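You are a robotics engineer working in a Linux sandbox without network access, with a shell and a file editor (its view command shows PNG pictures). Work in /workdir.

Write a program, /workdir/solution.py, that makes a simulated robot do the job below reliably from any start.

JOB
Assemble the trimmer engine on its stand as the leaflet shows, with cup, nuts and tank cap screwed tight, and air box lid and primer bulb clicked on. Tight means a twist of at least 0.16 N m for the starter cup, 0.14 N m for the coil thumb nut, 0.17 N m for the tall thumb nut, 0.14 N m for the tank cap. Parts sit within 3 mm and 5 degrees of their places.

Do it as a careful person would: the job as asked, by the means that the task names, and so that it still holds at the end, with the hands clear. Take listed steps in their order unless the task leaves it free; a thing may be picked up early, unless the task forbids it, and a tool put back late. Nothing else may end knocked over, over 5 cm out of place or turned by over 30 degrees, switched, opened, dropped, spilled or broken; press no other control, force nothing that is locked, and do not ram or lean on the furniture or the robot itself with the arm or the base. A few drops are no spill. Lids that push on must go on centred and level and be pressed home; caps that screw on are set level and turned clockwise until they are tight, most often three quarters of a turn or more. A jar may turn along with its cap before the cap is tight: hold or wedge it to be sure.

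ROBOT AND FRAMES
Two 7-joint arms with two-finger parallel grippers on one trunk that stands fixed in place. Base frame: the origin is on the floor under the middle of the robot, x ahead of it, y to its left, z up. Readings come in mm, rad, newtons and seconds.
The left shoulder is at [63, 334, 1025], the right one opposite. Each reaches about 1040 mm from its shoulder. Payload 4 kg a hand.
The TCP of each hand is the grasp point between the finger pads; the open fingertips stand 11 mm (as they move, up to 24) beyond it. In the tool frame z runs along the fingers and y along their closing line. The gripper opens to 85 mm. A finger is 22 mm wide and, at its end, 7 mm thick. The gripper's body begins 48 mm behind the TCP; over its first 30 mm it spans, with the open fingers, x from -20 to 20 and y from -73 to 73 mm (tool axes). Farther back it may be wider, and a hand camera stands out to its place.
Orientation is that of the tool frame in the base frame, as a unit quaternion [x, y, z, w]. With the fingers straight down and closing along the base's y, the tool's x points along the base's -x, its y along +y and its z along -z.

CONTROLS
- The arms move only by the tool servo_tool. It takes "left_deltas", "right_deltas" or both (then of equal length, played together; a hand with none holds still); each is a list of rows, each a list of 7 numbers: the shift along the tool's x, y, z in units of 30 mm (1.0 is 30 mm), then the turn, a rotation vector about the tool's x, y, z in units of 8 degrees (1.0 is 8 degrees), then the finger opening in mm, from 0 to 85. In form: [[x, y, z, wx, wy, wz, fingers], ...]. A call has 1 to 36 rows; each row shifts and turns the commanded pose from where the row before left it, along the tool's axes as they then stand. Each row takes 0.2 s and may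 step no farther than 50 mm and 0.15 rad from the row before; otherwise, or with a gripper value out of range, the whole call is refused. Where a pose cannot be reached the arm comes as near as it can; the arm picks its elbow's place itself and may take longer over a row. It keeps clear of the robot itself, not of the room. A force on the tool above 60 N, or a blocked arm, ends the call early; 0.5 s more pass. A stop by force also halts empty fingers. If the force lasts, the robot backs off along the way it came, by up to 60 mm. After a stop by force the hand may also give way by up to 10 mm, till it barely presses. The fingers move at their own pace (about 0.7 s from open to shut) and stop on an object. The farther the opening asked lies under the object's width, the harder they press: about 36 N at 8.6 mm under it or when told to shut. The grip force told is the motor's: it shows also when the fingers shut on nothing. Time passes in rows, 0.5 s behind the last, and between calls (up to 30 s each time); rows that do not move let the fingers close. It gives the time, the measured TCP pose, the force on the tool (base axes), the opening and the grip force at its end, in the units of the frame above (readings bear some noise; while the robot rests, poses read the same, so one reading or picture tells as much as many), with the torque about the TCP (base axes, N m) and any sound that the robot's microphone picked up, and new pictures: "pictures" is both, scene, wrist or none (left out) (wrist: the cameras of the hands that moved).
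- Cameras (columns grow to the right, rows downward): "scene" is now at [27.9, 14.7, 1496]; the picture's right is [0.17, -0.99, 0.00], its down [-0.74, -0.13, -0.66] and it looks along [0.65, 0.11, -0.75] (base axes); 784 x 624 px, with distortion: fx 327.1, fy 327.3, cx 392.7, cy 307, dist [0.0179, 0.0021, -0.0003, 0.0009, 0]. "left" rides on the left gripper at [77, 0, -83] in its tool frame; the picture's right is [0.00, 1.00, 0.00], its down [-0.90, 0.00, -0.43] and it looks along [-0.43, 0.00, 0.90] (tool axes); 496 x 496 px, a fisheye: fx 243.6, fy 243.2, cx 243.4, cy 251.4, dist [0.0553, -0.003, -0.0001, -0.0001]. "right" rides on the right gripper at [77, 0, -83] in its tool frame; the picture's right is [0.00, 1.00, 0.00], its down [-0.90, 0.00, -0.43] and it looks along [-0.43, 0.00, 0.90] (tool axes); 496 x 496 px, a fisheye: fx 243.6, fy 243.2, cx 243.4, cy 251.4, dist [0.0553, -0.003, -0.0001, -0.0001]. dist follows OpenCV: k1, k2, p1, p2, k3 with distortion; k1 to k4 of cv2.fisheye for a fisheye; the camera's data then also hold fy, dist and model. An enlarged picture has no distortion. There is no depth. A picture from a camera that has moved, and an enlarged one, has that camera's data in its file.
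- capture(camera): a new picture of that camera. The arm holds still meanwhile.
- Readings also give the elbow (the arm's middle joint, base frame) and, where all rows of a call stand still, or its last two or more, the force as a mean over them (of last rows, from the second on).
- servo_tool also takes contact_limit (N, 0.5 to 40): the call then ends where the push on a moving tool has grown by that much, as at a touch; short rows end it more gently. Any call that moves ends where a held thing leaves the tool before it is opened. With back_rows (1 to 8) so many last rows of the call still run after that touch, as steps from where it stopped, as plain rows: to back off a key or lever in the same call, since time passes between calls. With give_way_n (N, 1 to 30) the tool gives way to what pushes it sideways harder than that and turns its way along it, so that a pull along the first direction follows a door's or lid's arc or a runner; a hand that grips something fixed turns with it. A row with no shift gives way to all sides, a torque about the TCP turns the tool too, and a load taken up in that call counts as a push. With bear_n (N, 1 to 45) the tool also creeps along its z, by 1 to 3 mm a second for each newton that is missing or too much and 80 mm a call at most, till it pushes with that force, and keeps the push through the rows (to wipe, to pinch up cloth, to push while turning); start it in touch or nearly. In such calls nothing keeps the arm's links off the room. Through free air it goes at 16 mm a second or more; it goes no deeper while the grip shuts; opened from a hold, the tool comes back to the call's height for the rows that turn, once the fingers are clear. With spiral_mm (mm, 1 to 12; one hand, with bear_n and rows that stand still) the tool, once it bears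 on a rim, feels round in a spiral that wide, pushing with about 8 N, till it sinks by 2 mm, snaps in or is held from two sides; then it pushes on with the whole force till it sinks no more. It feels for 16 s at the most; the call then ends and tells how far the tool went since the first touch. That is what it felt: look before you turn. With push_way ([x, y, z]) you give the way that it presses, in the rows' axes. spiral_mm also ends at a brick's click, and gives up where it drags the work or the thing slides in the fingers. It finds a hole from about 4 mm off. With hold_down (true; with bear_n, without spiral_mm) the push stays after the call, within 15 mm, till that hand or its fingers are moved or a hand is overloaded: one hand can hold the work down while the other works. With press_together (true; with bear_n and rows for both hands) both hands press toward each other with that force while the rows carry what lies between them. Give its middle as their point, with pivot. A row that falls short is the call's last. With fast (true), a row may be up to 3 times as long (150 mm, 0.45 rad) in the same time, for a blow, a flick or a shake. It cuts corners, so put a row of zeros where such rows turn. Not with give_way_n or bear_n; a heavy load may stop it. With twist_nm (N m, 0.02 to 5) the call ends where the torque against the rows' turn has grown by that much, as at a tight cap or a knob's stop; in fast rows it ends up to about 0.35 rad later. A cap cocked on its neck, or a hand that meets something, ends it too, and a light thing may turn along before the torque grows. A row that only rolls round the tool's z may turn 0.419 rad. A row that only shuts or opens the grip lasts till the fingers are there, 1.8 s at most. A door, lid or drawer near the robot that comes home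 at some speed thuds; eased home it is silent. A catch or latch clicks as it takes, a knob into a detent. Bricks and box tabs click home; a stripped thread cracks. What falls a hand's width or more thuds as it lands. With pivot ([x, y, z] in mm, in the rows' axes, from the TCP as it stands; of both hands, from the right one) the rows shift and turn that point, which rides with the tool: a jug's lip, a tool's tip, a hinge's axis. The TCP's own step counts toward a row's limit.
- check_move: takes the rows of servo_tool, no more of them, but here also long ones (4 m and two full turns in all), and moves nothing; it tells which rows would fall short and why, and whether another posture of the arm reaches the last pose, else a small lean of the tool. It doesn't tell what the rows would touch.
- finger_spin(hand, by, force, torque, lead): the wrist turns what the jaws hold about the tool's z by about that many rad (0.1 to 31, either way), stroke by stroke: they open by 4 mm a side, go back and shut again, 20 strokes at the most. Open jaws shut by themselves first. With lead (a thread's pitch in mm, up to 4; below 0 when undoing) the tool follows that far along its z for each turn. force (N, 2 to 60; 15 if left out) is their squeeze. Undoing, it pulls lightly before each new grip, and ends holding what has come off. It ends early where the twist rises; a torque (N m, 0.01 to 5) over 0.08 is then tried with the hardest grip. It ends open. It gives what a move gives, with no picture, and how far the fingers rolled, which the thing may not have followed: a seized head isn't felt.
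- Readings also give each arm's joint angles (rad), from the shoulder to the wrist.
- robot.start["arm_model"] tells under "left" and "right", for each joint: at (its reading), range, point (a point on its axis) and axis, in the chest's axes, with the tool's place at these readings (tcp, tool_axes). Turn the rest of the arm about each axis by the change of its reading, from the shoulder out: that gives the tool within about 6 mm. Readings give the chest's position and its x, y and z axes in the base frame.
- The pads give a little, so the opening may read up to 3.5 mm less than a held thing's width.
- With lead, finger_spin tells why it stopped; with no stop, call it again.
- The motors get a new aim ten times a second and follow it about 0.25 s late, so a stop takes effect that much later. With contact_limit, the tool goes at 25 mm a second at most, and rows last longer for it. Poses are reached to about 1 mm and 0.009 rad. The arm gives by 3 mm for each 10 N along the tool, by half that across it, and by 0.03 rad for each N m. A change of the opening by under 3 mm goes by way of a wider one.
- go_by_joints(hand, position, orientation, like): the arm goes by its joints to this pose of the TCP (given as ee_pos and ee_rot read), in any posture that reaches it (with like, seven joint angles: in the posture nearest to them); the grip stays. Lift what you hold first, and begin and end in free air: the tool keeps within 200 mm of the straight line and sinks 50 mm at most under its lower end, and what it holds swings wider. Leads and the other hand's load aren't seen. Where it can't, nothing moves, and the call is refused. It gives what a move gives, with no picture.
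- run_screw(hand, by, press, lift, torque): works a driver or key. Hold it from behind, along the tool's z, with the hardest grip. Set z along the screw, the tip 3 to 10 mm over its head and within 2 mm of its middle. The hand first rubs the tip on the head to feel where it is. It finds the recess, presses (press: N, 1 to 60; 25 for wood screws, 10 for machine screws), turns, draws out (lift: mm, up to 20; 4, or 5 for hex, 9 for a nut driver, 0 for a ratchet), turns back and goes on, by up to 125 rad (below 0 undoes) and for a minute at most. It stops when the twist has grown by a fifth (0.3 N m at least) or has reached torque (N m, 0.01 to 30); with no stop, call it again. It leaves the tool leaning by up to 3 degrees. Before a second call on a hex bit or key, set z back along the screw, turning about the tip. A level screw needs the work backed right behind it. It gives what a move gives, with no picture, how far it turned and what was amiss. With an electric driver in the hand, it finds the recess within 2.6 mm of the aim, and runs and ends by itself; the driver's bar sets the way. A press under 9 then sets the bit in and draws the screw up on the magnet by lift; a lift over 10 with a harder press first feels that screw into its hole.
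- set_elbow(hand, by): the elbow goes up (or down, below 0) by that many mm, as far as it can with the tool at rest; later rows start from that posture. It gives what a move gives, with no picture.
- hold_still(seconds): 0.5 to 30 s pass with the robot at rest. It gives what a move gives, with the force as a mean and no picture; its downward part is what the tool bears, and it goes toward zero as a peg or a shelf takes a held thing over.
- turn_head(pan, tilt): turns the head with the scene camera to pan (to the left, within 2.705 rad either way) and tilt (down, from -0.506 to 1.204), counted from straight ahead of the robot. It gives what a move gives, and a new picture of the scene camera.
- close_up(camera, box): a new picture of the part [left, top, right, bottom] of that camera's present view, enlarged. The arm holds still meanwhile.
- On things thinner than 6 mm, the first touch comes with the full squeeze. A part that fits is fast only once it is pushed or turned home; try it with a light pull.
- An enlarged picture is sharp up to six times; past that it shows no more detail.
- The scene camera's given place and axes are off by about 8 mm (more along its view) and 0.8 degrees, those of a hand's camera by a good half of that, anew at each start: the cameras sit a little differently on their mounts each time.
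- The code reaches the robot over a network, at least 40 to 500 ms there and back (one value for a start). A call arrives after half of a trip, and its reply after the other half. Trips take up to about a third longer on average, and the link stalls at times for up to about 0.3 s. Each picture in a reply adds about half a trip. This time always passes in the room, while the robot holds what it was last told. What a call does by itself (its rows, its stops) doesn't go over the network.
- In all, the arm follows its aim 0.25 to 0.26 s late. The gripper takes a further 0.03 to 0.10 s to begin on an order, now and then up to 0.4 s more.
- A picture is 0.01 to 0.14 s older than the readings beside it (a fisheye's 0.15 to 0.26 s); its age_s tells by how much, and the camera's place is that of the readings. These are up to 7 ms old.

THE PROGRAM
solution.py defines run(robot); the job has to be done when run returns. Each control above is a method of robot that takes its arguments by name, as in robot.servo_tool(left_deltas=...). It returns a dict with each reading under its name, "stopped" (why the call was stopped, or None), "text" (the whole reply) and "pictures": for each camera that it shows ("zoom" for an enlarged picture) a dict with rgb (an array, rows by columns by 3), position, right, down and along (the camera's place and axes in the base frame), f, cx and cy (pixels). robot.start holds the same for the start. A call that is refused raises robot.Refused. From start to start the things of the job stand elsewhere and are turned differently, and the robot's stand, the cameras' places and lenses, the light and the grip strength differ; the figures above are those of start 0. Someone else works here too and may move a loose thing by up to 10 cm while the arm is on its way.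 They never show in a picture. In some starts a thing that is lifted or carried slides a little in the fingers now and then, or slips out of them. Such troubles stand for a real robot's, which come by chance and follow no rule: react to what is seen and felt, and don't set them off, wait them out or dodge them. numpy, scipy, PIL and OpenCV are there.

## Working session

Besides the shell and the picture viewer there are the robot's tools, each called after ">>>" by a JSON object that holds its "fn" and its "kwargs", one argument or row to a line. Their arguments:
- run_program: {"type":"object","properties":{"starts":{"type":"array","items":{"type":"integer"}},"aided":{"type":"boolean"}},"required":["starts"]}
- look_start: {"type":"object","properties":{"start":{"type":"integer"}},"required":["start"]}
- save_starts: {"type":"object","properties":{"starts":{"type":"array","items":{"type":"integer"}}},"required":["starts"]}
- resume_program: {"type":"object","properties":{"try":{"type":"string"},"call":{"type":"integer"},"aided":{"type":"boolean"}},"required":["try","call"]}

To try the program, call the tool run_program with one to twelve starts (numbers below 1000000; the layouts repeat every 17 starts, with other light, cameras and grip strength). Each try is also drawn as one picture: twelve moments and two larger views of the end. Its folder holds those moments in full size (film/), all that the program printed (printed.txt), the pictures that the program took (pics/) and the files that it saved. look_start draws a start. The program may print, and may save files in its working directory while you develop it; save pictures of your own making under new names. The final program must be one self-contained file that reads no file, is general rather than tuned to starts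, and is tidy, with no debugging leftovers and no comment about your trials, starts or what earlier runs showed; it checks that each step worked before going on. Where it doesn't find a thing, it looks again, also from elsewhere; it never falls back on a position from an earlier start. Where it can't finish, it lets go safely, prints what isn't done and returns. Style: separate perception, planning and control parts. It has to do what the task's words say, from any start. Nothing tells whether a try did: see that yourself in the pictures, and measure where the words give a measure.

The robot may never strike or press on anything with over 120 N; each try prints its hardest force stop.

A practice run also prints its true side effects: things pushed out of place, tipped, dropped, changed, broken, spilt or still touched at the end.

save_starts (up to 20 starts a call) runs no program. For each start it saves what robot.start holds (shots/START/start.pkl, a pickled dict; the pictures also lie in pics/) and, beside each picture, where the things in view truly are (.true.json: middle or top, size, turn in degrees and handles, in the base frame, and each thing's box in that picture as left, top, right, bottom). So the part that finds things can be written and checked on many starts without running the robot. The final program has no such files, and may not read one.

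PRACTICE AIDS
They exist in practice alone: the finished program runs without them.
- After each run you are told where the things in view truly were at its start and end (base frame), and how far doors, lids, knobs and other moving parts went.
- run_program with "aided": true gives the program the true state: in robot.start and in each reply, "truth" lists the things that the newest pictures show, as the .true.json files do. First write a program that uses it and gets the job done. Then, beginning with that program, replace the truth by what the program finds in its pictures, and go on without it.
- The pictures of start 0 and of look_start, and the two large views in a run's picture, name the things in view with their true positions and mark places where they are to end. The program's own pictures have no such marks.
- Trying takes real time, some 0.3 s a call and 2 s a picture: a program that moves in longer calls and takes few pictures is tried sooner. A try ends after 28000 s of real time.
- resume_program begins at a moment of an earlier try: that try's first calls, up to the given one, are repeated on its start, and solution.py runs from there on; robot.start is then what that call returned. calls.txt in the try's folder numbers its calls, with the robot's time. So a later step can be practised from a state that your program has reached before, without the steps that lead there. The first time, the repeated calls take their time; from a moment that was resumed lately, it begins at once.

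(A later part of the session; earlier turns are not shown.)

```bash
cd /workdir/dev; cat src/e_reach.py src/f_plan.py
```

```text
# ======================================================================
# Planning: what the arms reach, and grips and paths that touch nothing else
# ======================================================================

UPPER_ARM, FOREARM, WRIST_BEHIND_TCP = 420.8, 314.4, 309.5
FARTHEST_WRIST, NEAREST_WRIST = 722.0, 320.0


def hand_pose(position, facing, tilt):
    """Fingers down, the camera's side facing a heading, the fingers leaning that way by `tilt`."""
    return frame(position) @ turn('z', facing) @ turn('x', 180) @ turn('y', tilt)


def viewing_pose(target, facing, tilt, distance, above=6.0, beside=0.0):
    """The hand's pose that shows a target some degrees above and beside the middle of its camera's picture."""
    camera = hand_pose((0, 0, 0), facing, tilt) @ CAMERA_MOUNT @ turn('x', above) @ turn('y', beside)
    return hand_pose(np.asarray(target) - apply(camera, (0, 0, distance)), facing, tilt)


class Reach:
    """The space of one arm, told by the distance of its wrist from its shoulder."""

    def __init__(self, shoulder):
        self.shoulder = np.asarray(shoulder, float)

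    def bearing(self, position):
        way = np.asarray(position)[:2] - self.shoulder[:2]
        return math.degrees(math.atan2(way[1], way[0]))

    def to_wrist(self, pose):
        return pose[:3, 3] - WRIST_BEHIND_TCP * pose[:3, 2] - self.shoulder

    def stretch(self, pose):
        return float(np.linalg.norm(self.to_wrist(pose)))

    def bends(self, pose):
        """The angles of shoulder, elbow and wrist in the arm's upright plane, with the elbow up."""
        way = self.to_wrist(pose)
        outward, stretch = math.hypot(*way[:2]), np.clip(self.stretch(pose), 150, UPPER_ARM + FOREARM - 1)
        raised = math.acos((UPPER_ARM ** 2 + stretch ** 2 - FOREARM ** 2) / (2 * UPPER_ARM * stretch))
        shoulder = math.atan2(outward, way[2]) - raised
        elbow = math.acos((stretch ** 2 - UPPER_ARM ** 2 - FOREARM ** 2) / (2 * UPPER_ARM * FOREARM))
        hand = math.pi - math.atan2(pose[:2, 2] @ way[:2] / outward, -pose[2, 2])
        return np.degrees([shoulder, elbow, hand - shoulder - elbow])

    def swivel(self, pose, elbow):
        """How far an elbow is swung out of the arm's upright plane."""
        way = self.to_wrist(pose)
        aside = unit(np.cross(UP, way))
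        return math.degrees(math.atan2(*np.array([aside, np.cross(unit(way), aside)]) @ (elbow - self.shoulder)))

    def roll(self, pose):
        """How far the hand is turned from facing away from the shoulder."""
        return wrap(math.degrees(math.atan2(pose[0, 1], -pose[1, 1])) - self.bearing(pose[:3, 3]))

    def side_lean(self, pose):
        """How far the fingers lean across the way from the shoulder. The elbow swings out with it."""
        return math.degrees(math.asin(np.clip(pose[:3, 2] @ turn('z', self.bearing(pose[:3, 3]))[:3, 1], -1, 1)))

    def margin(self, pose):
        """Positive where the pose is within comfortable reach."""
        stretch = self.stretch(pose)
        return min(FARTHEST_WRIST - stretch, stretch - NEAREST_WRIST, 140 - abs(self.roll(pose)),
                   2.5 * (self.bends(pose)[2] - 10), 2.5 * (38 - abs(self.side_lean(pose))))

    def eased(self, pose):
        """The pose, leant about its TCP by as little as brings it within reach."""
        axis = np.cross(UP, unit((pose[:3, 3] - self.shoulder) * (1, 1, 0)))
        for _ in range(60):
            stretch = self.stretch(pose)
            if NEAREST_WRIST - 5 <= stretch <= FARTHEST_WRIST + 3:
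                break
            leant = twist(np.r_[0, 0, 0, axis * (-1 if stretch > FARTHEST_WRIST else 1)])
            pose = frame(pose[:3, 3], leant[:3, :3] @ pose[:3, :3])
        return pose

    def between(self, start, end, stride=40.0):
        """Poses along a straight line, rolling the way that keeps the wrist off its stop."""
        turned = (self.roll(end) - self.roll(start)
                  + self.bearing(end[:3, 3]) - self.bearing(start[:3, 3]))
        rest = untwist(inverse(turn('z', turned) @ start) @ end)[3:]
        way = end[:3, 3] - start[:3, 3]
        count = math.ceil(max(np.linalg.norm(way) / stride, (abs(turned) + np.linalg.norm(rest)) / 7, 1e-6))
        return [frame(start[:3, 3] + share * way,
                      (turn('z', share * turned) @ start @ twist(np.r_[0, 0, 0, share * rest]))[:3, :3])
                for share in np.arange(1, count + 1) / count]


class Relief:
    """The height of whatever stands on the bench, on a millimetre grid round the stand."""

    HALF = np.array([450, 800])

    def __init__(self, things, stand):
        self.corner, self.level = stand[:2, 3] - self.HALF, stand[2, 3]
        grid = np.full(2 * self.HALF[::-1], self.level, np.float32)
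        layers = []
        for shape, pose in things:
            for hull in shape.hulls:
                points = apply(pose, hull)
                layers += [(z, points[points[:, 2] > z - 12, :2])
                           for z in np.arange(points[:, 2].max(), points[:, 2].min(), -12)]
        for z, points in sorted(layers, key=first):
            cv2.fillConvexPoly(grid, cv2.convexHull((points - self.corner).round().astype(np.int32)), float(z))
        self.grids = {0: grid}

    def cells(self, points):
        x, y = np.clip((points[:, :2] - self.corner).round().astype(int), 0, 2 * self.HALF - 1).T
        return y, x

    def heights(self, points, margin=0):
        """The height of the highest thing within a margin of each point."""
        if margin not in self.grids:
            disc = cv2.getStructuringElement(cv2.MORPH_ELLIPSE, (2 * margin + 1,) * 2)
            self.grids[margin] = cv2.dilate(self.grids[0], disc)
        return self.grids[margin][self.cells(points)]

    def open_ground(self, points):
        """How far each point is from the nearest thing on the bench."""
        return cv2.distanceTransform(np.uint8(self.grids[0] < self.level + 1), cv2.DIST_L2, 3)[self.cells(points)]

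    def rise(self, points, margin):
        """How far points have to go up to be over all that lies within a margin of them."""
        return float((self.heights(points, margin) - points[:, 2]).max())

    def meet(self, eye, toward, over):
        """The first point on a line of sight that is no more than `over` above the relief."""
        points = eye + unit(toward - eye) * np.arange(100, 1500, 1.5)[:, None]
        return points[np.argmax(points[:, 2] < self.heights(points) + over)]

    def floors(self, spot, radius):
        """The levels that take up a fair share of the ground round a spot."""
        around = spot[:2] + radius * (np.indices((9, 9)).reshape(2, -1).T / 4 - 1)
        levels, counts = np.unique(self.heights(around).round(1), return_counts=True)
        return [levels[k] for k in np.argsort(-counts)[:3] if counts[k] >= min(12, counts.max())]

    def room(self, pose, gaps):
        """The free room (up to 6 mm) beside the fingers of a hand at these openings; 0 if it touches."""
        if self.rise(apply(pose, HAND_BODY.cloud), 6) > -6:
            return 0
        fingers = apply(pose, np.vstack([fingers_shape(round(gap)).cloud for gap in gaps]))
        return next((margin for margin in (6, 4, 2, 1) if self.rise(fingers, margin) < -0.5), 0)


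def grasp_pose(grip, facing, tilt):
    """The hand's pose in the frame of a part that it holds."""
    sine, cosine = math.sin(math.radians(tilt)), math.cos(math.radians(tilt))
    tip = grip.low + (PAD_HALF_WIDTH + grip.aside) * sine
    touch = (tip + grip.high) / 2
    return hand_pose((*grip.at, touch), facing, tilt) @ shift(-grip.aside, 0, (touch - tip) / cosine - fingertip(grip.width))


@dataclass
class Plan:
    """How a part is handled: the arm's side, the grip, the hand's pose on the part, and the part's last pose."""
    side: str
    grip: Grip
    grasp: np.ndarray
    goal: np.ndarray


APPROACH_ROOM, RELEASE_ROOM = 11.0, 7.0
HOVER = 40.0
FIRST_TURN, STROKE = 40, 90
CLIMB = 30.0


def awkwardness(reach, relief, pose, gaps, rise):
    """The cost of working at a pose and coming to it from above; infinite where that can't be done."""
    margin = min(reach.margin(pose), reach.margin(shift(z=rise) @ pose))
    room = margin >= 0 and relief.room(pose, gaps)
    if not room:
        return math.inf
    return (reach.roll(pose) / 25) ** 2 + max(0.0, 25 - margin) / 3 + 1.5 * (6 - room) ** 2


def holds(kind, reaches):
    """The ways to hold an upright part, each with its cost: side, grip, the hand's tilt and its headings."""
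    for side, grip, tilt in product(reaches, kind.grips, range(8, 45, 4)):
        if grip.high - grip.low - (PAD_HALF_WIDTH + grip.aside) * math.sin(math.radians(tilt)) >= 3:
            facings = range(0, 360, 10) if grip.heading is None else (grip.heading, grip.heading + 180)
            yield tilt / 1.5 + grip.cost, side, grip, tilt, facings


def seat_costs(reach, relief, seat, grip, tilt, turning, rise):
    """A function of the hand's heading: the cost of holding a part on its seat and turning it clockwise."""
    @lru_cache(maxsize=None)
    def cost(facing):
        return awkwardness(reach, relief, seat @ grasp_pose(grip, facing, tilt),
                           (grip.width, grip.width + RELEASE_ROOM), rise)

    return lambda facing: np.mean([cost((facing - turned) % 360) for turned in range(0, turning + 1, 10)])


def plan_placing(step, pose, seat, relief, reaches):
    """The handiest way to take a part from a pose to its seat, or None."""
    best, lowest = None, math.inf
    for base, side, grip, tilt, facings in holds(step.kind, reaches):
        if base >= lowest or lean(pose) > 30:
            continue
        placing = seat_costs(reaches[side], relief, seat, grip, tilt, FIRST_TURN * bool(step.thread), step.entry + 12)
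        for facing in facings:
            grasp = grasp_pose(grip, facing, tilt)
            cost = base + awkwardness(reaches[side], relief, pose @ grasp,
                                      (grip.width, grip.width + APPROACH_ROOM), HOVER)
            for yaw in range(0, 360, step.kind.period or 10) if cost < lowest else ():
                if cost + placing(facing + yaw) < lowest:
                    best, lowest = Plan(side, grip, grasp, seat @ turn('z', yaw)), cost + placing(facing + yaw)
    return best


def plan_fastening(step, seat, relief, reaches):
    """The handiest way to hold a part on its seat while it is screwed or pressed home, or None."""
    best, lowest = None, math.inf
    for base, side, grip, tilt, facings in holds(step.kind, reaches):
        working = seat_costs(reaches[side], relief, seat, grip, tilt, STROKE * bool(step.thread), 25)
        for facing in facings if base < lowest else ():
            if base + working(facing) < lowest:
                best, lowest = Plan(side, grip, grasp_pose(grip, facing, tilt), seat), base + working(facing)
    return best


TILTS = range(-36, 67, 6)


def side_holds(kind, pose):
    """For a part that lies anyhow: grips, the hand's headings on the part with a nearly level closing line,
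    and for each the hand's tilt on the part at which the fingers point straight down."""
    up = pose[2, :3]
    for grip in kind.grips:
        ahead = math.degrees(math.atan2(up[1], up[0])) if grip.heading is None else grip.heading
        for facing in ahead + np.arange(0, 360, 30 if grip.heading is None and abs(up[2]) > 0.95 else 180):
            forward, across, upward = up @ turn('z', facing)[:3, :3]
            if abs(across) < 0.4:
                yield grip, facing, math.degrees(math.atan2(-forward, upward))


def best_pinch(shape, grip, facing, tilt, ups):
    """The hand's pose on a part that gives the pads most of it while the fingertips stay off the floor,
    whichever of the directions `ups` is up; and the length (mm) over which the pads touch it."""
    spine = np.array([(*grip.at, z) for z in np.arange(0.5, shape.height)])
    spine = spine[np.abs(shape.distance(spine + turn('z', facing)[:3, 1] * grip.width / 2)) < 0.9]
    if len(spine) == 0:
        return None, 0
    hand, tip = hand_pose(spine.mean(axis=0), facing, tilt), fingertip(grip.width)
    aside, depth = np.indices((25, 21)).reshape(2, -1) - np.array([[12], [4]])
    x, _, z = apply(inverse(hand), spine).T[:, :, None]
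    touch = ((np.abs(x + aside) < PAD_HALF_WIDTH - 1) & (z < depth - 1) & (z > depth - 20)).sum(axis=0)
    for edge, back in product((-PAD_HALF_WIDTH, PAD_HALF_WIDTH), (0, 30)):
        corners = apply(hand, np.c_[edge - aside, np.full(len(aside), grip.width / 2 + 2.5), depth - back])
        touch *= shape.distance(corners) > 1.2
        for up in ups:
            touch *= corners @ up > (shape.skin @ up).min() + 1.3
    best = np.argmax(np.minimum(touch, 10) - 0.03 * np.hypot(aside, depth - 8))
    grasp = hand @ shift(-aside[best], 0, depth[best] - tip)
    clear = fingers_shape(round(grip.width + 2)).distance(apply(inverse(grasp), shape.cloud)).min() > -0.3
    return grasp, touch[best] * clear


def pinches(kind, pose, righting):
    """Ways to take up a part that lies anyhow and set it down again, the cheapest first: the cost, the grip,
    the hand's pose on the part and the hand's last tilt.

    With `righting` it ends upright, or so nearly that it settles there; on its side if it lies upside down.
    """
    shape, options = kind.shape, []
    foot = np.hypot(*(shape.skin[shape.skin[:, 2] < 0.5] - shape.centre_of_mass).T[:2])
    tipping = math.degrees(math.atan2(foot.min(), shape.centre_of_mass[2]))
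    for grip, facing, plumb in side_holds(kind, pose):
        if not righting:
            goals = [(0, plumb)]
        elif abs(plumb) > 135:
            goals = [(0, 90), (0, -90)]
        else:
            goals = [(12 * share, np.clip(plumb, -share * tipping, share * tipping)) for share in (0, 0.25, 0.5)]
        for (cost, goal), tilt in product(goals, TILTS):
            last = wrap(plumb + tilt - goal)
            if TILTS[0] <= last <= TILTS[-1]:
                ups = pose[2, :3], -hand_pose((0, 0, 0), facing, goal)[:3, 2]
                grasp, touch = best_pinch(shape, grip, facing, plumb + tilt, ups)
                if touch >= 3:
                    cost += 2 * max(0, 8 - touch) + ((tilt - 15) / 18) ** 2 + ((last - 15) / 18) ** 2
                    options.append((cost, grip, grasp, last))
    return sorted(options, key=first)


def plan_righting(kind, pose, places, relief, reaches):
    """A way to turn a part toward upright at one of the places on the bench; failing that, to take it
    as it lies to a place with more room. None if there is neither."""
    places = np.array(places)
    room, way = relief.open_ground(places), np.linalg.norm(places - pose[:3, 3], axis=1)
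    for righting in (True, False):
        costs = way / 40 + np.maximum(0, 130 - room) / (20 if righting else 4)
        usable = (room > kind.shape.size + 15) & ((way > 50) | (righting and lean(pose) > 20))
        best, lowest = None, math.inf
        for (base, grip, grasp, last), (side, reach) in product(pinches(kind, pose, righting), reaches.items()):
            gaps = grip.width, grip.width + APPROACH_ROOM
            taking = base + awkwardness(reach, relief, pose @ grasp, gaps, HOVER) if base < lowest else math.inf
            for k, aside in product([k for k in np.argsort(costs) if usable[k]], range(-90, 91, 30)):
                if taking + costs[k] >= lowest:
                    break
                hand = hand_pose(places[k], reach.bearing(places[k]) + aside, last)
                goal = on_floor(kind.shape, hand @ inverse(grasp), places[k])
                cost = taking + costs[k] + awkwardness(reach, relief, goal @ grasp, gaps, HOVER)
                if cost < lowest:
                    best, lowest = Plan(side, grip, grasp, goal), cost
        if best is not None:
            return best
    return None


def bench_places(spots, level):
    """A grid of places between spots that are known to be on the bench."""
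    outline = cv2.convexHull(np.float32(spots)[:, :2].copy())
    left, top, width, height = cv2.boundingRect(outline)
    return [(x, y, level) for x, y in product(range(left, left + width, 30), range(top, top + height, 30))
            if cv2.pointPolygonTest(outline, (x, y), True) > 10]


def plan_looks(reach, relief, spot, distance):
    """Three poses from which a hand's camera sees a spot from different sides, with the arm at ease."""
    hand, options = np.vstack([HAND_BODY.cloud, fingers_shape(WIDEST).cloud]), []
    for tilt in sorted(range(-10, 51, 5), key=lambda tilt: abs(tilt - 20)):
        poses = [viewing_pose(spot, reach.bearing(spot), tilt, distance, *off) for off in ((6, 0), (22, -24), (22, 24))]
        options.append([shift(z=max(0.0, relief.rise(apply(pose, hand), 12) + 25)) @ pose for pose in poses])
    return [reach.eased(pose) for pose in max(options, key=lambda poses: min(50, *map(reach.margin, poses)))]


def plan_path(reach, relief, start, end, load, stride, least=-math.inf):
    """Poses that lead from start to end over the relief, and no lower than `least` on the way.

    `load` are the points that ride on the hand.
    """
    line = [start, *reach.between(start, end, stride)]
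    heights = np.full(len(line), max(least, min(start[2, 3], end[2, 3])))
    heights[[0, -1]] = np.maximum(heights[[0, -1]], (start[2, 3], end[2, 3]))
    apart = np.abs(np.subtract.outer(np.arange(len(line)), np.arange(len(line))))
    for _ in range(4):
        heights = (heights - CLIMB * apart).max(axis=1)
        heights = np.minimum(np.maximum.accumulate(heights), np.maximum.accumulate(heights[::-1])[::-1])
        path = [reach.eased(shift(z=height - pose[2, 3]) @ pose) for pose, height in zip(line, heights)]
        needed = heights.copy()
        for k, (a, b) in enumerate(zip(path, path[1:])):
            for share in (0.0, 0.33, 0.67, 1.0):
                pose = a @ twist(untwist(inverse(a) @ b) * share)
                needed[k:k + 2] = np.maximum(needed[k:k + 2], pose[2, 3] + relief.rise(apply(pose, load), 12) + 8)
        if np.all(needed < heights + 1):
            break
        heights = needed
    return [*path, end]
```

```bash
cd /workdir/dev; cat src/g_arm.py src/h_work.py
```

```text
# ======================================================================
# Control: moving the arms and taking pictures
# ======================================================================

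class Trouble(Exception):
    """Something did not work; the step may be tried again."""


def camera_pose(picture):
    axes = np.array([picture['right'], picture['down'], picture['along']], float).T
    return frame(picture['position'], Rotation.from_matrix(axes).as_matrix())


def lens_pixels(lens, points):
    """Pixels of points, given in the camera's frame, in its full picture."""
    radius = np.maximum(np.hypot(points[:, 0], points[:, 1]), 1e-6)
    if lens.get('model') == 'fisheye':
        angle = np.arctan2(radius, points[:, 2])
        bent = angle * (1 + lens['dist'][0] * angle ** 2 + lens['dist'][1] * angle ** 4)
    else:
        slope = radius / np.maximum(points[:, 2], 1e-3)
        bent = slope * (1 + lens['dist'][0] * slope ** 2)
    return (lens['cx'], lens['cy']) + lens['f'] * points[:, :2] * (bent / radius)[:, None]


def enlarge(robot, camera, lens, target, radius):
    """An enlarged picture of a ball round a target that is given in the camera's frame."""
    size = np.array(lens['rgb'].shape[1::-1])
    middle = lens_pixels(lens, target[None])[0]
    half = max(lens['f'] * math.atan2(radius, np.linalg.norm(target)), size[1] / 12) * size / size[1]
    half = np.minimum(half, size / 2)
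    middle = np.clip(middle, half, size - half)
    return robot.close_up(camera=camera, box=[int(v) for v in (*(middle - half), *(middle + half))])['pictures']['zoom']


class Head:
    """The scene camera."""

    def __init__(self, robot):
        self.robot, self.lens = robot, robot.start['pictures']['scene']
        self.correction = np.eye(4)

    def turn(self, pan, tilt):
        self.lens = self.robot.turn_head(pan=pan, tilt=min(tilt, 1.2))['pictures']['scene']

    def face(self, target):
        way = np.asarray(target) - self.lens['position']
        self.turn(math.atan2(way[1], way[0]), math.atan2(-way[2], math.hypot(way[0], way[1])))

    def look_ahead(self):
        return self.look(apply(camera_pose(self.lens), (0, 0, 1000)), 530)

    def look(self, target, radius):
        local = apply(inverse(camera_pose(self.lens) @ self.correction), target)
        picture = enlarge(self.robot, 'scene', self.lens, local, radius)
        return View(picture, camera_pose(picture) @ self.correction)


class Arm:
    """One arm with its gripper and its camera."""

    def __init__(self, robot, side):
        self.robot, self.side, self.clicks = robot, side, 0
        self.read(robot.start)
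        joints = robot.start['arm_model'][side]['point']
        self.reach = Reach(np.add(robot.start['chest position'], (*joints[0][:2], joints[1][2])))
        self.lens = robot.start['pictures'][side]
        self.lens_offset = frame((self.pose @ CAMERA_MOUNT)[:3, 3] - self.lens['position'])
        self.mount = CAMERA_MOUNT
        self.opening = WIDEST

    def read(self, reply):
        side = self.side
        self.reply = reply
        self.pose = frame(reply[f'{side}_ee_pos'], Rotation.from_quat(reply[f'{side}_ee_rot']).as_matrix())
        self.gap = reply[f'{side}_finger_gap']
        self.joints = np.array(reply[f'{side}_joint angles'], float)
        self.force = np.array(reply.get(f'{side}_mean force', reply[f'{side}_wrist_force']), float)
        self.moment = np.array(reply[f'{side}_moment'], float)
        self.clicks += any(word in reply.get('text', '').partition('heard:')[2] for word in ('snap', 'click'))

    @property
    def position(self):
        return self.pose[:3, 3]

    def rows(self, poses, stride=45.0):
        """Rows of servo_tool that lead through poses from where the hand is."""
        rows, here = [], self.pose
        for pose in poses:
            way = untwist(inverse(here) @ pose)
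            count = math.ceil(max(np.linalg.norm(way[:3]) / stride, np.linalg.norm(way[3:]) / 8, 1e-6))
            for k in range(count):
                back = Rotation.from_rotvec(-np.radians(way[3:]) * k / count)
                rows.append([*(back.apply(way[:3]) / count / 30), *(way[3:] / count / 8), self.opening])
            here = pose
        return [[float(value) for value in row] for row in rows]

    def still(self, count):
        return [[0.0] * 6 + [float(self.opening)]] * count

    def play(self, rows, **options):
        """Runs rows; gives why they were stopped, or None."""
        for begin in range(0, len(rows), 36):
            self.read(self.robot.servo_tool(**{f'{self.side}_deltas': rows[begin:begin + 36]},
                                            pictures='none', **options))
            if self.reply['stopped']:
                break
        return self.reply['stopped']

    def follow(self, poses, stride=45.0, rest=4, **options):
        return self.play(self.rows(poses, stride) + self.still(rest), **options)

    def home_in(self, pose, within=0.6, tries=3):
        """Goes to a nearby pose and corrects the small error with which moves end."""
        for _ in range(tries):
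            miss = untwist(inverse(pose) @ self.pose)
            if np.linalg.norm((self.position - pose[:3, 3])[:2]) < within and np.abs(miss).max() < 1.5:
                break
            self.follow([pose if np.abs(miss[3:]).max() > 0.7 else frame(pose[:3, 3], self.pose[:3, :3])], 12, rest=3)

    def down(self):
        """The way down in the tool's axes."""
        return (-self.pose[2, :3]).tolist()

    def set_opening(self, opening):
        self.opening = float(np.clip(opening, 0, WIDEST))
        self.play(self.still(3))

    def swing_to(self, pose):
        """Goes to a pose by the joints, into the plain posture with the elbow up."""
        sign = -1 if self.side == 'left' else 1
        shoulder, elbow, wrist = self.reach.bends(pose)
        like = (sign * self.reach.bearing(pose[:3, 3]), shoulder, 0, elbow, 0, wrist, sign * self.reach.roll(pose))
        try:
            self.read(self.robot.go_by_joints(
                hand=self.side, position=pose[:3, 3].tolist(),
                orientation=Rotation.from_matrix(pose[:3, :3]).as_quat().tolist(), like=np.radians(like).tolist()))
        except self.robot.Refused:
            self.follow([self.reach.eased(between) for between in self.reach.between(self.pose, pose)])

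    @property
    def contorted(self):
        """Whether the shoulder or the wrist has flipped toward its stops."""
        return self.joints[[1, 5]].min() < 0 or np.abs(self.joints[[0, 2, 4]]).max() > 2.0

    def raise_elbow(self):
        if abs(self.reach.swivel(self.pose, np.array(self.reply[f'{self.side}_elbow']))) > 20:
            self.read(self.robot.set_elbow(hand=self.side, by=300))

    def look(self, target, radius):
        """An enlarged view of a ball round a target; it also brings the hand's pose up to date."""
        local = apply(inverse(self.pose @ self.mount), target)
        picture = enlarge(self.robot, self.side, self.lens, local, radius)
        self.pose = self.lens_offset @ camera_pose(picture) @ inverse(CAMERA_MOUNT)
        return View(picture, self.pose @ self.mount, [(fingers_shape(round(self.gap)), self.pose)])


# ======================================================================
# Control: getting about the bench and keeping track of the things there
# ======================================================================

@dataclass(eq=False)
class Part:
    """A part of the kit: its step, its pose (None: not known), the point where it was last,
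    whether it is screwed tight or clicked on, and whether its step is done."""
    step: Step
    pose: np.ndarray = None
    last_seen: np.ndarray = None
    fast: bool = False
    done: bool = False

    @property
    def kind(self):
        return self.step.kind

    def forget(self):
        if self.pose is not None:
            self.pose, self.last_seen = None, apply(self.pose, self.kind.shape.middle)


class Workplace:
    """The robot at its bench: what it knows of the things there, and how it gets about."""

    def __init__(self, robot):
        self.head = Head(robot)
        self.arms = {side: Arm(robot, side) for side in ('left', 'right')}
        self.reaches = {side: arm.reach for side, arm in self.arms.items()}
        self.parts = [Part(step) for step in STEPS]
        self.stand = self.leaflet = None
        self.places = []

    @property
    def level(self):
        return self.stand[2, 3]

    def seat(self, part):
        return self.stand @ shift(*part.step.seat)

    def things(self, without=()):
        """Shapes and poses of all that is known to stand on the bench."""
        things = [(STAND, self.stand), (LEAFLET, self.leaflet)]
        things += [(part.kind.shape, part.pose) for part in self.parts if part not in without]
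        return [thing for thing in things if thing[1] is not None]

    def relief(self, without=()):
        return Relief(self.things(without), self.stand)

    @staticmethod
    def rest_pose(arm):
        outward = np.sign(arm.reach.shoulder[1])
        return hand_pose(arm.reach.shoulder + (370, outward * 290, -65), outward * 40, 10)

    def travel(self, arm, pose, load=None):
        """Takes a hand to a pose over whatever is in the way: high when empty, low with a load."""
        points = [HAND_BODY.cloud, fingers_shape(round(arm.gap)).cloud]
        if load is None:
            points.append(fingers_shape(round(arm.opening)).cloud)
            far = np.linalg.norm((pose[:3, 3] - arm.position)[:2]) > 60
            path = plan_path(arm.reach, self.relief(), arm.pose, pose, np.vstack(points), 36, self.level + 110 * far)
        else:
            path = plan_path(arm.reach, self.relief(), arm.pose, pose, np.vstack([*points, load]), 20)
        swing = abs(arm.reach.side_lean(pose) - arm.reach.side_lean(arm.pose))
        for leg in np.array_split(path, min(1 + int(swing / 25), len(path))):
            stopped = arm.follow(leg, 48)
            note('travelled', len(leg), arm.position - leg[-1][:3, 3], arm.joints, round(arm.reply[arm.side + '_elbow'][1]), tail(arm))
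            if stopped or np.linalg.norm(arm.position - leg[-1][:3, 3]) > 12:
                raise Trouble(f'the {arm.side} arm did not get there ({stopped or "out of reach"})')
            arm.raise_elbow()

    def park(self, arm):
        rest = self.rest_pose(arm)
        if self.stand is not None and np.linalg.norm(arm.position - rest[:3, 3]) > 30:
            self.travel(arm, rest)
        if arm.contorted:
            arm.swing_to(rest)

    def make_way_for(self, arm):
        for other in self.arms.values():
            if other is not arm:
                self.park(other)

    def get_ready(self):
        """Clears the view, finds the stand, the leaflet and the parts, and calibrates the cameras on the stand."""
        for arm in self.arms.values():
            arm.swing_to(self.rest_pose(arm))
        wide, seen = self.look_for_stand()
        self.stand, self.leaflet = seen, find_leaflet(wide, seen)
        close = self.head.look(apply(seen, STAND.middle), 240)
        stands = [self.calibrate(arm) for arm in self.arms.values()]
        self.stand = stands[0] @ twist(untwist(inverse(stands[0]) @ stands[1]) / 2)
        self.head.correction = calibrate_head(close, seen, self.stand)
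        wide.pose = wide.pose @ self.head.correction
        self.leaflet = find_leaflet(wide, self.stand)
        self.survey()
        seen = [part.pose[:3, 3] for part in self.parts if part.pose is not None]
        self.places = bench_places([*seen, *apply(self.stand, STAND.hulls[0])], self.level)
        for part in self.parts:
            if part.pose is None:
                with suppress(Trouble):
                    self.find_again(part)

    def look_for_stand(self):
        """Turns the head until it sees the stand; gives a wide view centred on that, and the stand's pose."""
        for tilt, pan in product((0.82, 0.6, 1.05), (0.0, 0.4, -0.4, 0.8, -0.8)):
            self.head.turn(pan, tilt)
            stand = find_stand(self.head.look_ahead())
            if stand is not None:
                self.head.face(apply(stand, (0, 0, 40)))
                wide = self.head.look_ahead()
                stand = find_stand(wide)
                if stand is not None:
                    return wide, stand
        raise Trouble('the stand is not to be seen')

    def calibrate(self, arm):
        """Looks at the stand from four sides; corrects the hand's camera and gives the stand's pose."""
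        target = apply(self.stand, (30, 0, 50))
        for farther in (0, 30, -15):
            views = []
            for aside, tilt, distance in ((0, 24, 270), (-55, 44, 255), (0, 30, 215), (55, 44, 255)):
                pose = viewing_pose(target, arm.reach.bearing(target) + aside, tilt, distance + farther)
                self.travel(arm, arm.reach.eased(pose))
                arm.play(arm.still(2))
                views.append(arm.look(target, 175))
            error, stand, support = calibrate_hand(views, self.stand)
            note('calibrated', arm.side, untwist(error), stand[:3, 3], heading(stand), support)
            if support > 0.5:
                arm.mount = arm.mount @ error
                self.park(arm)
                return stand
        raise Trouble(f'the {arm.side} camera does not make out the stand')

    def overview(self):
        """Views of the whole bench by the scene camera."""
        self.make_way_for(None)
        return [self.head.look(apply(self.stand, (-10, y, 10)), 235) for y in (-320, 0, 320)]

    def survey(self, without=()):
        """Checks that the loose parts are where they were, and looks on the bench for those that are not."""
        views = self.overview()
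        missing = [part for part in self.parts if not part.done and part not in without
                   and (part.pose is None or not still_there(views, part.kind, part.pose, self.things([part])))]
        found = find_parts(views, [part.kind for part in missing], self.level, self.things(without=missing))
        note('survey', [(part.kind.name, None if pose is None else pose[:3, 3].round().tolist()) for part, pose in zip(missing, found) if pose is None or len(missing) < 10])
        for part, pose in zip(missing, found):
            if pose is not None:
                part.pose = pose

    def look_round(self, spot, radius, distance):
        """Views of a ball round a spot from three sides, by the nearer hand."""
        arm, views = min(self.arms.values(), key=lambda arm: np.linalg.norm(arm.reach.shoulder - spot)), []
        self.make_way_for(arm)
        arm.opening = WIDEST
        for pose in plan_looks(arm.reach, self.relief(), spot, distance):
            self.travel(arm, pose)
            views.append(arm.look(spot, radius))
        return views

    def spots_to_try(self, part):
        """Points where a part may be: first where it was last, then what ever wider looks turn up."""
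        def spots_in(views):
            return likely_spots(views, part.kind, self.relief(), self.things(), (STAND, LEAFLET))[:3]

        if part.last_seen is not None:
            under = np.array([*part.last_seen[:2], self.relief().heights(part.last_seen[None])[0] + 8])
            on_pin = np.linalg.norm((part.last_seen - self.seat(part)[:3, 3])[:2]) < 20
            yield apply(self.seat(part), part.kind.shape.middle) if on_pin else under
            yield from spots_in(self.look_round(under, 150, 280))
        yield from spots_in(self.overview())
        for y, x in product((0, -260, 260, -480, 480), (-90, 110)):
            yield from spots_in(self.look_round(apply(self.stand, (x, y, 20)), 180, 300))

    def find_again(self, part):
        """Looks for a part that has been moved, has fallen or sits in doubt, and takes its pose."""
        kind, seat = part.kind, self.seat(part)
        for spot in self.spots_to_try(part):
            views, known = self.look_round(spot, 1.3 * kind.shape.size + 22, 190 + kind.shape.size), self.things()
            on_pin = [shift(z=z) @ seat for z in np.arange(0, part.step.entry, 4)]
            support, pose = fit_lying(views, kind, spot, self.relief().floors(spot, kind.shape.size), known,
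                                      on_pin if np.linalg.norm((spot - seat[:3, 3])[:2]) < 30 else ())
            note('tried', spot, support, *(() if pose is None else (apply(pose, kind.shape.middle), round(lean(pose)))))
            dump('fit', views=views, spot=spot, kind=kind.name, known=known, pose=pose)
            twins = [other.pose for other in self.parts if other.kind is kind and other.pose is not None]
            if support > 0.58 and not any(np.linalg.norm((pose - twin)[:3, 3]) < kind.shape.size for twin in twins):
                part.pose = pose
                return
        raise Trouble('it is not to be seen')
```

```bash
cd /workdir/dev; cat src/i_skills.py; cat x7.py
```

```text
# ======================================================================
# Control: the skills
# ======================================================================

class Handling:
    """What one hand does with one part, by a plan."""

    def __init__(self, place, part, plan):
        self.place, self.part, self.plan, self.shape = place, part, plan, part.kind.shape
        self.arm, self.width = place.arms[plan.side], plan.grip.width
        self.hold = inverse(plan.grasp)
        note('####', place.parts.index(part), part.kind.name, type(self).__name__, plan.side, 'tilt', round(180 - lean(part.pose @ plan.grasp)), round(180 - lean(plan.goal @ plan.grasp)), 'grip', part.kind.grips.index(plan.grip), 'from', part.pose[:3, 3].round(), round(lean(part.pose)))

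    @property
    def carried(self):
        """The pose of the part if it is in the fingers."""
        return self.arm.pose @ self.hold

    @property
    def height(self):
        """How far the held part is over its goal."""
        return self.carried[2, 3] - self.plan.goal[2, 3]

    @property
    def holding(self):
        return self.arm.opening == 0 and abs(self.arm.gap - self.width) < 4.5

    def run(self):
        clicks = self.arm.clicks
        try:
            self.work()
        except Trouble:
            self.give_up()
            raise
        finally:
            if self.part.step.clicks and self.arm.clicks > clicks:
                self.part.fast = True

    def work(self):
        raise NotImplementedError

    def give_up(self):
        self.part.forget()
        self.let_go()

    def look(self, pose):
        return self.arm.look(apply(pose, self.shape.middle), 1.1 * self.shape.size + 12)

    def depth(self, pose):
        """How far the fingertips go down past the top of the part at a pose."""
        tips = apply(pose @ self.plan.grasp, fingers_shape(round(self.width)).skin)
        return apply(pose, self.shape.skin)[:, 2].max() - tips[:, 2].min()

    def hover(self, pose, rise):
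        self.place.make_way_for(self.arm)
        self.arm.opening = min(self.width + APPROACH_ROOM, WIDEST)
        self.place.travel(self.arm, shift(z=rise) @ pose @ self.plan.grasp)

    def take_hold(self, pose, clearance=4.0):
        """Brings the fingers down round the part and shuts them."""
        arm, grasp = self.arm, pose @ self.plan.grasp
        away = unit(UP - grasp[2, 1] * grasp[:3, 1])
        arm.follow([frame(away * (self.depth(pose) + clearance)) @ grasp], 15, rest=2)
        arm.follow([grasp], 5, rest=1, contact_limit=8)
        note('down', arm.position - grasp[:3, 3], tail(arm))
        if np.linalg.norm(arm.position - grasp[:3, 3]) > 4:
            raise Trouble('the fingers met something beside it')

    def shut(self):
        self.arm.set_opening(0)
        if not self.holding:
            raise Trouble('the fingers did not shut on it')

    def let_go(self):
        arm = self.arm
        if arm.opening == 0 and arm.gap > 3:
            arm.set_opening(max(self.width, arm.gap) + RELEASE_ROOM)
        above = [arm.reach.eased(shift(z=rise) @ arm.pose) for rise in (20, 45)]
        if arm.follow(above, 12):
            arm.follow(above[1:], 12)

    def inspect(self, height):
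        """Looks whether the part is at a height over its seat; if that isn't plain, its pose counts as unknown."""
        expected, others = shift(z=height) @ self.plan.goal, self.place.things(without=[self.part])
        view = self.look(expected)
        fits = [fit_pose([view], self.shape, shift(z=rise) @ expected, (0.3, 0.3, 2, 0.7, 0.7, 2), screens=others)
                for rise in (0, 3, 6, 10)]
        supports = [edge_support(view, self.shape, pose, others) for pose in fits]
        best = int(np.argmax(supports - 0.02 * np.arange(len(fits))))
        note('inspected', untwist(inverse(expected) @ fits[best]), np.array(supports))
        self.part.pose = expected
        if supports[best] < 0.55 or fits[best][2, 3] > expected[2, 3] + 2.5 or lean(fits[best]) > 3:
            self.part.forget()

    def turn_about_part(self, rows, **options):
        return self.arm.play(rows, pivot=self.hold[:3, 3].tolist(), **options)

    def turning(self, degrees, step, sink=0.0):
        """Rows that turn the hand clockwise about the part's axis."""
        count, down = math.ceil(abs(degrees) / step), -self.hold[:3, 2]
        return [[*(down * sink / count / 30).tolist(), *(down * degrees / count / 8).tolist(), self.arm.opening]] * count

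    def stroke(self, degrees, twist_limit):
        """Shuts the fingers and turns with a light push; gives how far it went."""
        arm, before = self.arm, self.arm.pose
        arm.opening = 0.0
        stopped = self.turn_about_part(arm.still(1) + self.turning(degrees, 8.5, sink=degrees / STROKE), twist_nm=twist_limit)
        state(self, 'stroke')
        if not self.holding:
            raise Trouble('the fingers lost it on its thread')
        return min(wrap(heading(before) - heading(arm.pose)), degrees - 1) if stopped else degrees


class Carrying(Handling):
    """Takes a part up and sets it down elsewhere."""

    def __init__(self, place, part, plan):
        super().__init__(place, part, plan)
        self.origin, self.lifted, self.bias = part.pose, False, np.zeros(6)

    def work(self):
        self.pick()
        self.set_down(self.plan.goal)

    def give_up(self):
        if self.lifted and self.holding:
            with suppress(Trouble):
                self.set_down(self.origin)
                return
            self.arm.follow([shift(z=self.place.level - self.carried[2, 3]) @ self.arm.pose], 4, contact_limit=8)
        if self.lifted:
            self.part.pose = self.carried
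        super().give_up()

    def fit_resting(self, view):
        """Corrects the pose of the part where it rests."""
        guess, others = self.part.pose, self.place.things(without=[self.part])
        guess = (match_edges(view, self.shape, [guess], 5) or [guess])[0]
        pose = fit_pose([view], self.shape, guess, (2, 2, 0, 0, 0, 4), about=frame(apply(guess, self.shape.middle)), screens=others)
        note('seen', (pose - self.part.pose)[:2, 3], edge_support(view, self.shape, pose, others))
        if edge_support(view, self.shape, pose, others) < 0.5:
            raise Trouble('it is not where it was')
        self.part.pose = self.origin = pose

    def pick(self):
        arm, part = self.arm, self.part
        self.hover(part.pose, max(HOVER, self.depth(part.pose) + 14))
        self.fit_resting(self.look(part.pose))
        self.take_hold(part.pose)
        self.shut()
        view = self.look(part.pose)
        self.fit_resting(view)
        self.hold = inverse(arm.pose) @ part.pose
        self.bias = np.clip(self.slide_seen(view)[1], -1.5, 1.5)
        note('gripped', arm.gap, arm.reply[arm.side + '_gripper_force'], untwist(self.plan.grasp @ self.hold), 'bias', self.bias)
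        arm.follow([shift(z=10) @ arm.pose], 5, rest=3, contact_limit=15)
        if self.holding and arm.force[2] < -8:
            raise Trouble('it is stuck')
        part.forget()
        self.lifted = True
        self.check_hold()

    def between_pads(self):
        """The point between the pads, with z up and y along the closing line."""
        across = unit(self.arm.pose[:3, 1] * (1, 1, 0))
        return frame(apply(self.arm.pose, (0, 0, fingertip(self.width) - 5)), np.c_[np.cross(across, UP), across, UP])

    def slide_seen(self, view, drops=(0,)):
        """How well, and by what slide and swing between the pads, the part fits a picture."""
        about, fits = self.between_pads(), []
        for drop in drops:
            pose = fit_pose([view], self.shape, shift(z=-drop) @ self.carried, (0.5, 0.3, 2, 0.3, 4, 0.3),
                            about=shift(z=-drop) @ about)
            fits.append((edge_support(view, self.shape, pose), untwist(inverse(about) @ pose @ inverse(self.carried) @ about)))
            if fits[-1][0] > 0.8:
                break
        return max(fits, key=first)

    def check_hold(self):
        """Makes sure that the part is still in the fingers, and notes how it has slid there."""
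        if not self.holding:
            raise Trouble('it slipped out of the fingers')
        support, slide = self.slide_seen(self.look(self.carried), (0, 4, 8, 12))
        slide = slide - self.bias
        note('hold', slide, support, self.arm.gap)
        if support < 0.5:
            raise Trouble('it sits oddly in the fingers')
        if slide[2] < -1.5 or abs(slide[4]) > max(4, 100 / self.shape.size):
            about = self.between_pads()
            self.hold = inverse(self.arm.pose) @ about @ twist(slide) @ inverse(about) @ self.carried
            self.bias = np.zeros(6)
            note('SLID')

    def carry(self, pose):
        self.place.travel(self.arm, pose @ inverse(self.hold), apply(self.hold, self.shape.cloud))

    def set_down(self, pose):
        self.carry(shift(z=14) @ pose)
        self.arm.follow([shift(z=-1) @ pose @ inverse(self.hold)], 4, rest=2, contact_limit=5)
        state(self, 'set down')
        self.part.pose = self.carried
        self.part.forget()
        self.let_go()


class Placing(Carrying):
    """Puts a part on its pin, and starts it on its thread if it has one."""

    def work(self):
        step = self.part.step
        self.pick()
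        self.carry(shift(z=step.entry + 12) @ self.plan.goal)
        if not any(self.insert() for _ in range(3)):
            raise Trouble('it does not go onto its pin')
        down = self.height < step.rest + 2.5
        self.part.pose, self.lifted = self.carried, False
        if step.thread and down:
            self.stroke(FIRST_TURN, step.thread.tight)
        self.let_go()
        self.inspect(step.rest if step.thread else 0.0)

    def insert(self):
        """Lowers the part over its pin, feeling round for the way where it sticks; gives whether it went on."""
        arm, step = self.arm, self.part.step
        self.check_hold()
        arm.home_in(shift(z=step.entry + 3) @ self.plan.goal @ inverse(self.hold))
        state(self, 'aimed')
        arm.follow([shift(z=step.rest - 2.5 - self.height) @ arm.pose], 4, rest=2, contact_limit=8)
        state(self, 'lowered')
        for _ in range(2):
            if self.holding and self.height > step.rest + 2:
                arm.play(arm.still(2), bear_n=10, push_way=arm.down(), spiral_mm=3)
                state(self, 'SPIRAL')
        if not self.holding:
            raise Trouble('it slipped out of the fingers')
        if self.height < max(step.rest + 2.5, step.entry - 5):
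            return True
        arm.follow([shift(z=step.entry + 12 - self.height) @ arm.pose], 8)
        return False


class Pressing(Handling):
    """Presses a part home until it clicks."""

    def work(self):
        seat = self.plan.goal
        self.hover(seat, self.depth(seat) + 12)
        self.take_hold(shift(z=self.part.step.rest) @ seat, 6)
        self.shut()
        clicked = self.press((8, 14, 20))
        self.let_go()
        if not clicked:
            clicked = self.press_from_above()
        if not clicked:
            raise Trouble('it does not click')
        self.inspect(0.0)

    def press(self, forces):
        """Presses down harder and harder; gives whether a click was heard."""
        arm, clicks = self.arm, self.arm.clicks
        for force in forces:
            if arm.clicks == clicks:
                arm.play(arm.still(5), bear_n=force, push_way=arm.down())
                state(self, 'pressed')
        return arm.clicks > clicks

    def press_from_above(self):
        """Presses on the middle of the part's top with the fingertips."""
        arm, gap = self.arm, 0.4 * self.width
        rotation = (self.plan.goal @ self.plan.grasp)[:3, :3]
        top = apply(self.plan.goal, (0, 0, self.shape.height))
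        touching = frame(top - rotation @ (-PAD_HALF_WIDTH, 0, fingertip(gap)), rotation)
        arm.opening = gap
        arm.follow([shift(z=self.part.step.rest + 10) @ touching], 15, rest=2)
        arm.follow([shift(z=-2) @ touching], 4, rest=1, contact_limit=6)
        self.hold = inverse(touching) @ self.plan.goal
        state(self, 'touch')
        clicked = self.press((12, 20, 28, 36))
        self.let_go()
        return clicked


class Screwing(Handling):
    """Turns a part down its thread, stroke by stroke, and tightens it."""

    def work(self):
        step, home = self.part.step, shift(z=1) @ self.plan.goal
        self.hover(home, self.depth(home) + step.rest + 10)
        self.take_hold(home, step.rest + 4)
        needed, turns = (self.part.pose[2, 3] - self.plan.goal[2, 3]) / step.thread.pitch, 0.0
        while not self.part.fast:
            if turns > step.rest / step.thread.pitch + 3:
                raise Trouble('it does not get tight')
            miss = untwist(inverse(home @ self.plan.grasp) @ self.arm.pose)
            turned = self.stroke(STROKE, step.thread.tight)
            self.turn_back(turned, 0.7 * miss)
            turns += turned / 360
            note('   back', turns, untwist(inverse(home) @ self.carried))
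            if turned < STROKE or turns > needed + 1:
                self.part.fast = self.tighten()
        self.let_go()
        self.inspect(0.0)

    def turn_back(self, degrees, miss=np.zeros(6)):
        """Opens the fingers and turns back for a new stroke, making up for the miss at the start of the last."""
        arm = self.arm
        arm.opening = self.width + RELEASE_ROOM
        back = self.turning(-degrees, 8.5, sink=-degrees / STROKE) if degrees > 0.5 else []
        amends = [*(-miss[:3] / 30).tolist(), *(-miss[3:] / 8).tolist(), arm.opening]
        self.turn_about_part(arm.still(1) + back + [amends] + arm.still(1))

    def twist_felt(self):
        """The torque (N m) against turning clockwise about the part's axis."""
        lever = (self.arm.position - self.carried[:3, 3]) / 1000
        return float(self.arm.moment[2] + np.cross(lever, self.arm.force)[2])

    def twist_held(self):
        """The mean of several new readings of that torque, since each bears noise."""
        readings = []
        for _ in range(4):
            self.arm.play(self.arm.still(1))
            readings.append(self.twist_felt())
        note('   held', np.array(readings))
        return float(np.mean(readings))

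    def tighten(self):
        """Turns on in small steps until the twist is well over tight; gives whether it got over tight."""
        tight, felt, best = self.part.step.thread.tight, [], 0.0
        self.shut()
        while best < tight + 0.055 and len(felt) < STROKE / 3 and (len(felt) < 8 or max(felt) > 0.09):
            self.turn_about_part(self.turning(3, 3, sink=3 / STROKE) + self.arm.still(2))
            if not self.holding:
                raise Trouble('the fingers lost it on its thread')
            felt.append(self.twist_felt())
            if felt[-1] > max(best, tight + 0.02):
                best = max(best, self.twist_held())
        note('TWISTS', np.array(felt), 'best', best, self.arm.gap, tail(self.arm))
        if best > tight + 0.02:
            print(f'{self.part.kind.name}: tightened to {best:.2f} N m')
            return True
        self.turn_back(3 * len(felt))
        return False


# ======================================================================
# The job
# ======================================================================

def next_handling(place, part):
    """The skill that takes a part on from where it is; None once its step is done."""
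    step, seat, relief = part.step, place.seat(part), place.relief(without=[part])
    height = height_on_pin(part.kind, part.pose, seat)
    loose = (step.thread or step.clicks) and not part.fast
    if height < 2.8 and not loose:
        return None
    if height < step.rest + 2.8 and loose:
        skill, plan = Screwing if step.thread else Pressing, plan_fastening(step, seat, relief, place.reaches)
    else:
        part.fast = False
        skill, plan = Placing, plan_placing(step, part.pose, seat, relief, place.reaches)
        if plan is None:
            skill, plan = Carrying, plan_righting(part.kind, part.pose, place.places, relief, place.reaches)
    if plan is None:
        raise Trouble('no hand can get at it')
    return skill(place, part, plan)


def complete(place, part):
    """Works on a part until its step is done; gives whether it is."""
    for _ in range(8):
        try:
            if part.pose is None:
                place.find_again(part)
            handling = next_handling(place, part)
            if handling is None:
                part.done = True
                break
            handling.run()
        except Trouble as trouble:
            print(f'{part.kind.name}: {trouble}')
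            note('TROUBLE', trouble)
            part.forget()
            with suppress(Trouble):
                place.survey(without=[part])
    return part.done


def assemble(place):
    place.get_ready()
    for part in place.parts:
        if not complete(place, part):
            break


def run(robot):
    place = Workplace(robot)
    try:
        assemble(place)
    except Trouble as trouble:
        print(trouble)
    for arm in place.arms.values():
        with suppress(Trouble):
            place.park(arm)
    left = [part.kind.name for part in place.parts if not part.done]
    print('Not done: ' + ', '.join(left) if left else 'The engine is assembled.')
def _yaw(h):
    h.look(h.plan.goal); c=h.plan.goal[:3,3]
    t=[x for x in _truth() if 'nut' in x['name'] and np.hypot(x['centre'][0]-c[0],x['centre'][1]-c[1])<6]
    return t[0]['yaw'] if t else None
def _tighten(h):
    arm=h.arm; home=shift(z=1)@h.plan.goal@h.plan.grasp; axis=shift(z=1)@h.plan.goal; hold=h.hold
    def trial(tag,step,thr,off,deg=76,**k):
        arm.opening=h.width+7; arm.follow([home@off],10,rest=2); arm.home_in(home@off)
        h.hold=inverse(arm.pose)@axis; before=arm.pose
        arm.opening=0.0
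        st=h.turn_about_part(arm.still(1)+h.turning(deg,step),twist_nm=thr,**k)
        t=wrap(heading(before)-heading(arm.pose)); tw=h.twist_felt(); g=arm.gap; f=arm.force
        h.turn_back(max(t,0))
        note('XX',tag,thr,'STOP' if st else '-',round(t),'twist %.2f'%tw,g,'yaw',_yaw(h),f)
        return bool(st)
    note('XX start',h.part.kind.name,_yaw(h))
    thrs=[0.08,0.11,0.14,0.16,0.18,0.2,0.22,0.25,0.28,0.32,0.36]; k0=0
    for tag,step,off,k in (('slow',2.2,np.eye(4),{}),('norm',8.5,np.eye(4),{}),('shallow',8.5,shift(z=-3),{}),('deep',8.5,shift(z=3),{}),
                           ('aside+',8.5,shift(x=5),{}),('aside-',8.5,shift(x=-5),{}),('fast',19,np.eye(4),dict(fast=True))):
        for j in range(k0,len(thrs)):
            if not trial(tag,step,thrs[j],off,**k): break
        k0=max(0,j-2)
    h.hold=hold
    return True
def _work(self):
    step, home = self.part.step, shift(z=1) @ self.plan.goal
    self.hover(home, self.depth(home) + step.rest + 10)
    self.take_hold(home, step.rest + 4)
    for _ in range(40):
        miss = untwist(inverse(home @ self.plan.grasp) @ self.arm.pose)
        turned = self.stroke(STROKE, 0.08 if _>14 else 0.14)
        self.turn_back(turned, 0.7 * miss)
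        if turned<STROKE and _>17: break
    self.part.fast=_tighten(self)
    self.let_go(); self.inspect(0.0)
Screwing.work=_work
def assemble(place):
    place.get_ready()
    for k in (2,3,4,5,14,15,16):
        if not _complete(place,place.parts[k]): break
```

```bash
cd /workdir/runs; ls | tail -30; for r in 029*; do echo == $r; grep -h "gripped" $r/notes.txt | head -1; grep -h "XX" $r/notes.txt | awk '{ if ($3=="start") printf("\n%s %s %s %s: ",$4,$5,$6,$7); else printf("%s/%s/%s/%s/y%s ",substr($3,1,2),$4,$5=="STOP"?"S":"-",$6,$11) }'; echo; done
```

```text
023_start3
023_start4
024_start0
024_start1
024_start17
024_start2
024_start3
024_start5
025_start18
025_start19
025_start20
025_start21
025_start22
025_start23
025_start24
025_start25
025_start26
025_start27
025_start28
025_start29
026_start23
027_start18
027_start19
027_start20
027_start21
027_start22
027_start23
028_start18
029_start18
029_start23
== 029_start18
57: gripped 13.20 23.50 [-0.87 -0.51 0.10 0.08 0.09 0.04] bias [0.02 -0.03 -0.23 -0.03 -1.5 -0.00]

== 029_start23
57: gripped 14.10 42.00 [0.24 -0.71 0.25 0.21 -0.02 -0.15] bias [0.31 0.03 -0.45 0.02 -1.5 0.00]

coil thumb nut -67.00: sl/0.08/S/2/y-69.00 sl/0.11/S/7/y-76.00 sl/0.14/S/3/y-80.00 sl/0.16/S/2/y-83.00 sl/0.18/S/2/y-85.00 sl/0.20/S/4/y-86.00 sl/0.22/S/6/y-88.00 sl/0.25/S/10/y-91.00 sl/0.28/S/13/y-95.00 sl/0.32/S/17/y-98.00 sl/0.36/S/20/y-101.00 no/0.28/S/20/y-102.00 no/0.32/S/24/y-108.00 no/0.36/S/29/y-113.00 sh/0.28/S/2/y-113.00 sh/0.32/S/33/y-114.00 sh/0.36/S/35/y-114.00 de/0.28/S/62/y-143.00 de/0.32/S/46/y-171.00 de/0.36/S/2/y-175.00 as/0.28/S/5/y-175.00 as/0.32/S/6/y-175.00 as/0.36/S/7/y-175.00 as/0.28/S/5/y-175.00 as/0.32/S/5/y-175.00 as/0.36/S/6/y-175.00 fa/0.28/S/5/y-175.00 fa/0.32/S/5/y-175.00 fa/0.36/S/6/y-175.00 
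tall thumb nut -52.00: sl/0.08/S/2/y-54.00 sl/0.11/S/5/y-59.00 sl/0.14/S/5/y-65.00 sl/0.16/S/4/y-68.00 sl/0.18/S/3/y-71.00 sl/0.20/S/3/y-74.00 sl/0.22/S/2/y-77.00 sl/0.25/S/4/y-80.00 sl/0.28/S/7/y-83.00 sl/0.32/S/14/y-88.00 sl/0.36/S/20/y-94.00 no/0.28/S/2/y-93.00 no/0.32/S/5/y-90.00 no/0.36/S/20/y-94.00 sh/0.28/S/2/y-96.00 sh/0.32/S/2/y-103.00 sh/0.36/S/2/y-106.00 de/0.28/S/2/y-106.00 de/0.32/S/4/y-108.00 de/0.36/S/6/y-110.00 as/0.28/S/6/y-111.00 as/0.32/S/7/y-113.00 as/0.36/S/10/y-114.00 as/0.28/S/9/y-113.00 as/0.32/S/12/y-116.00 as/0.36/S/17/y-121.00 fa/0.28/S/4/y-110.00 fa/0.32/S/13/y-118.00 fa/0.36/S/18/y-123.00 
```

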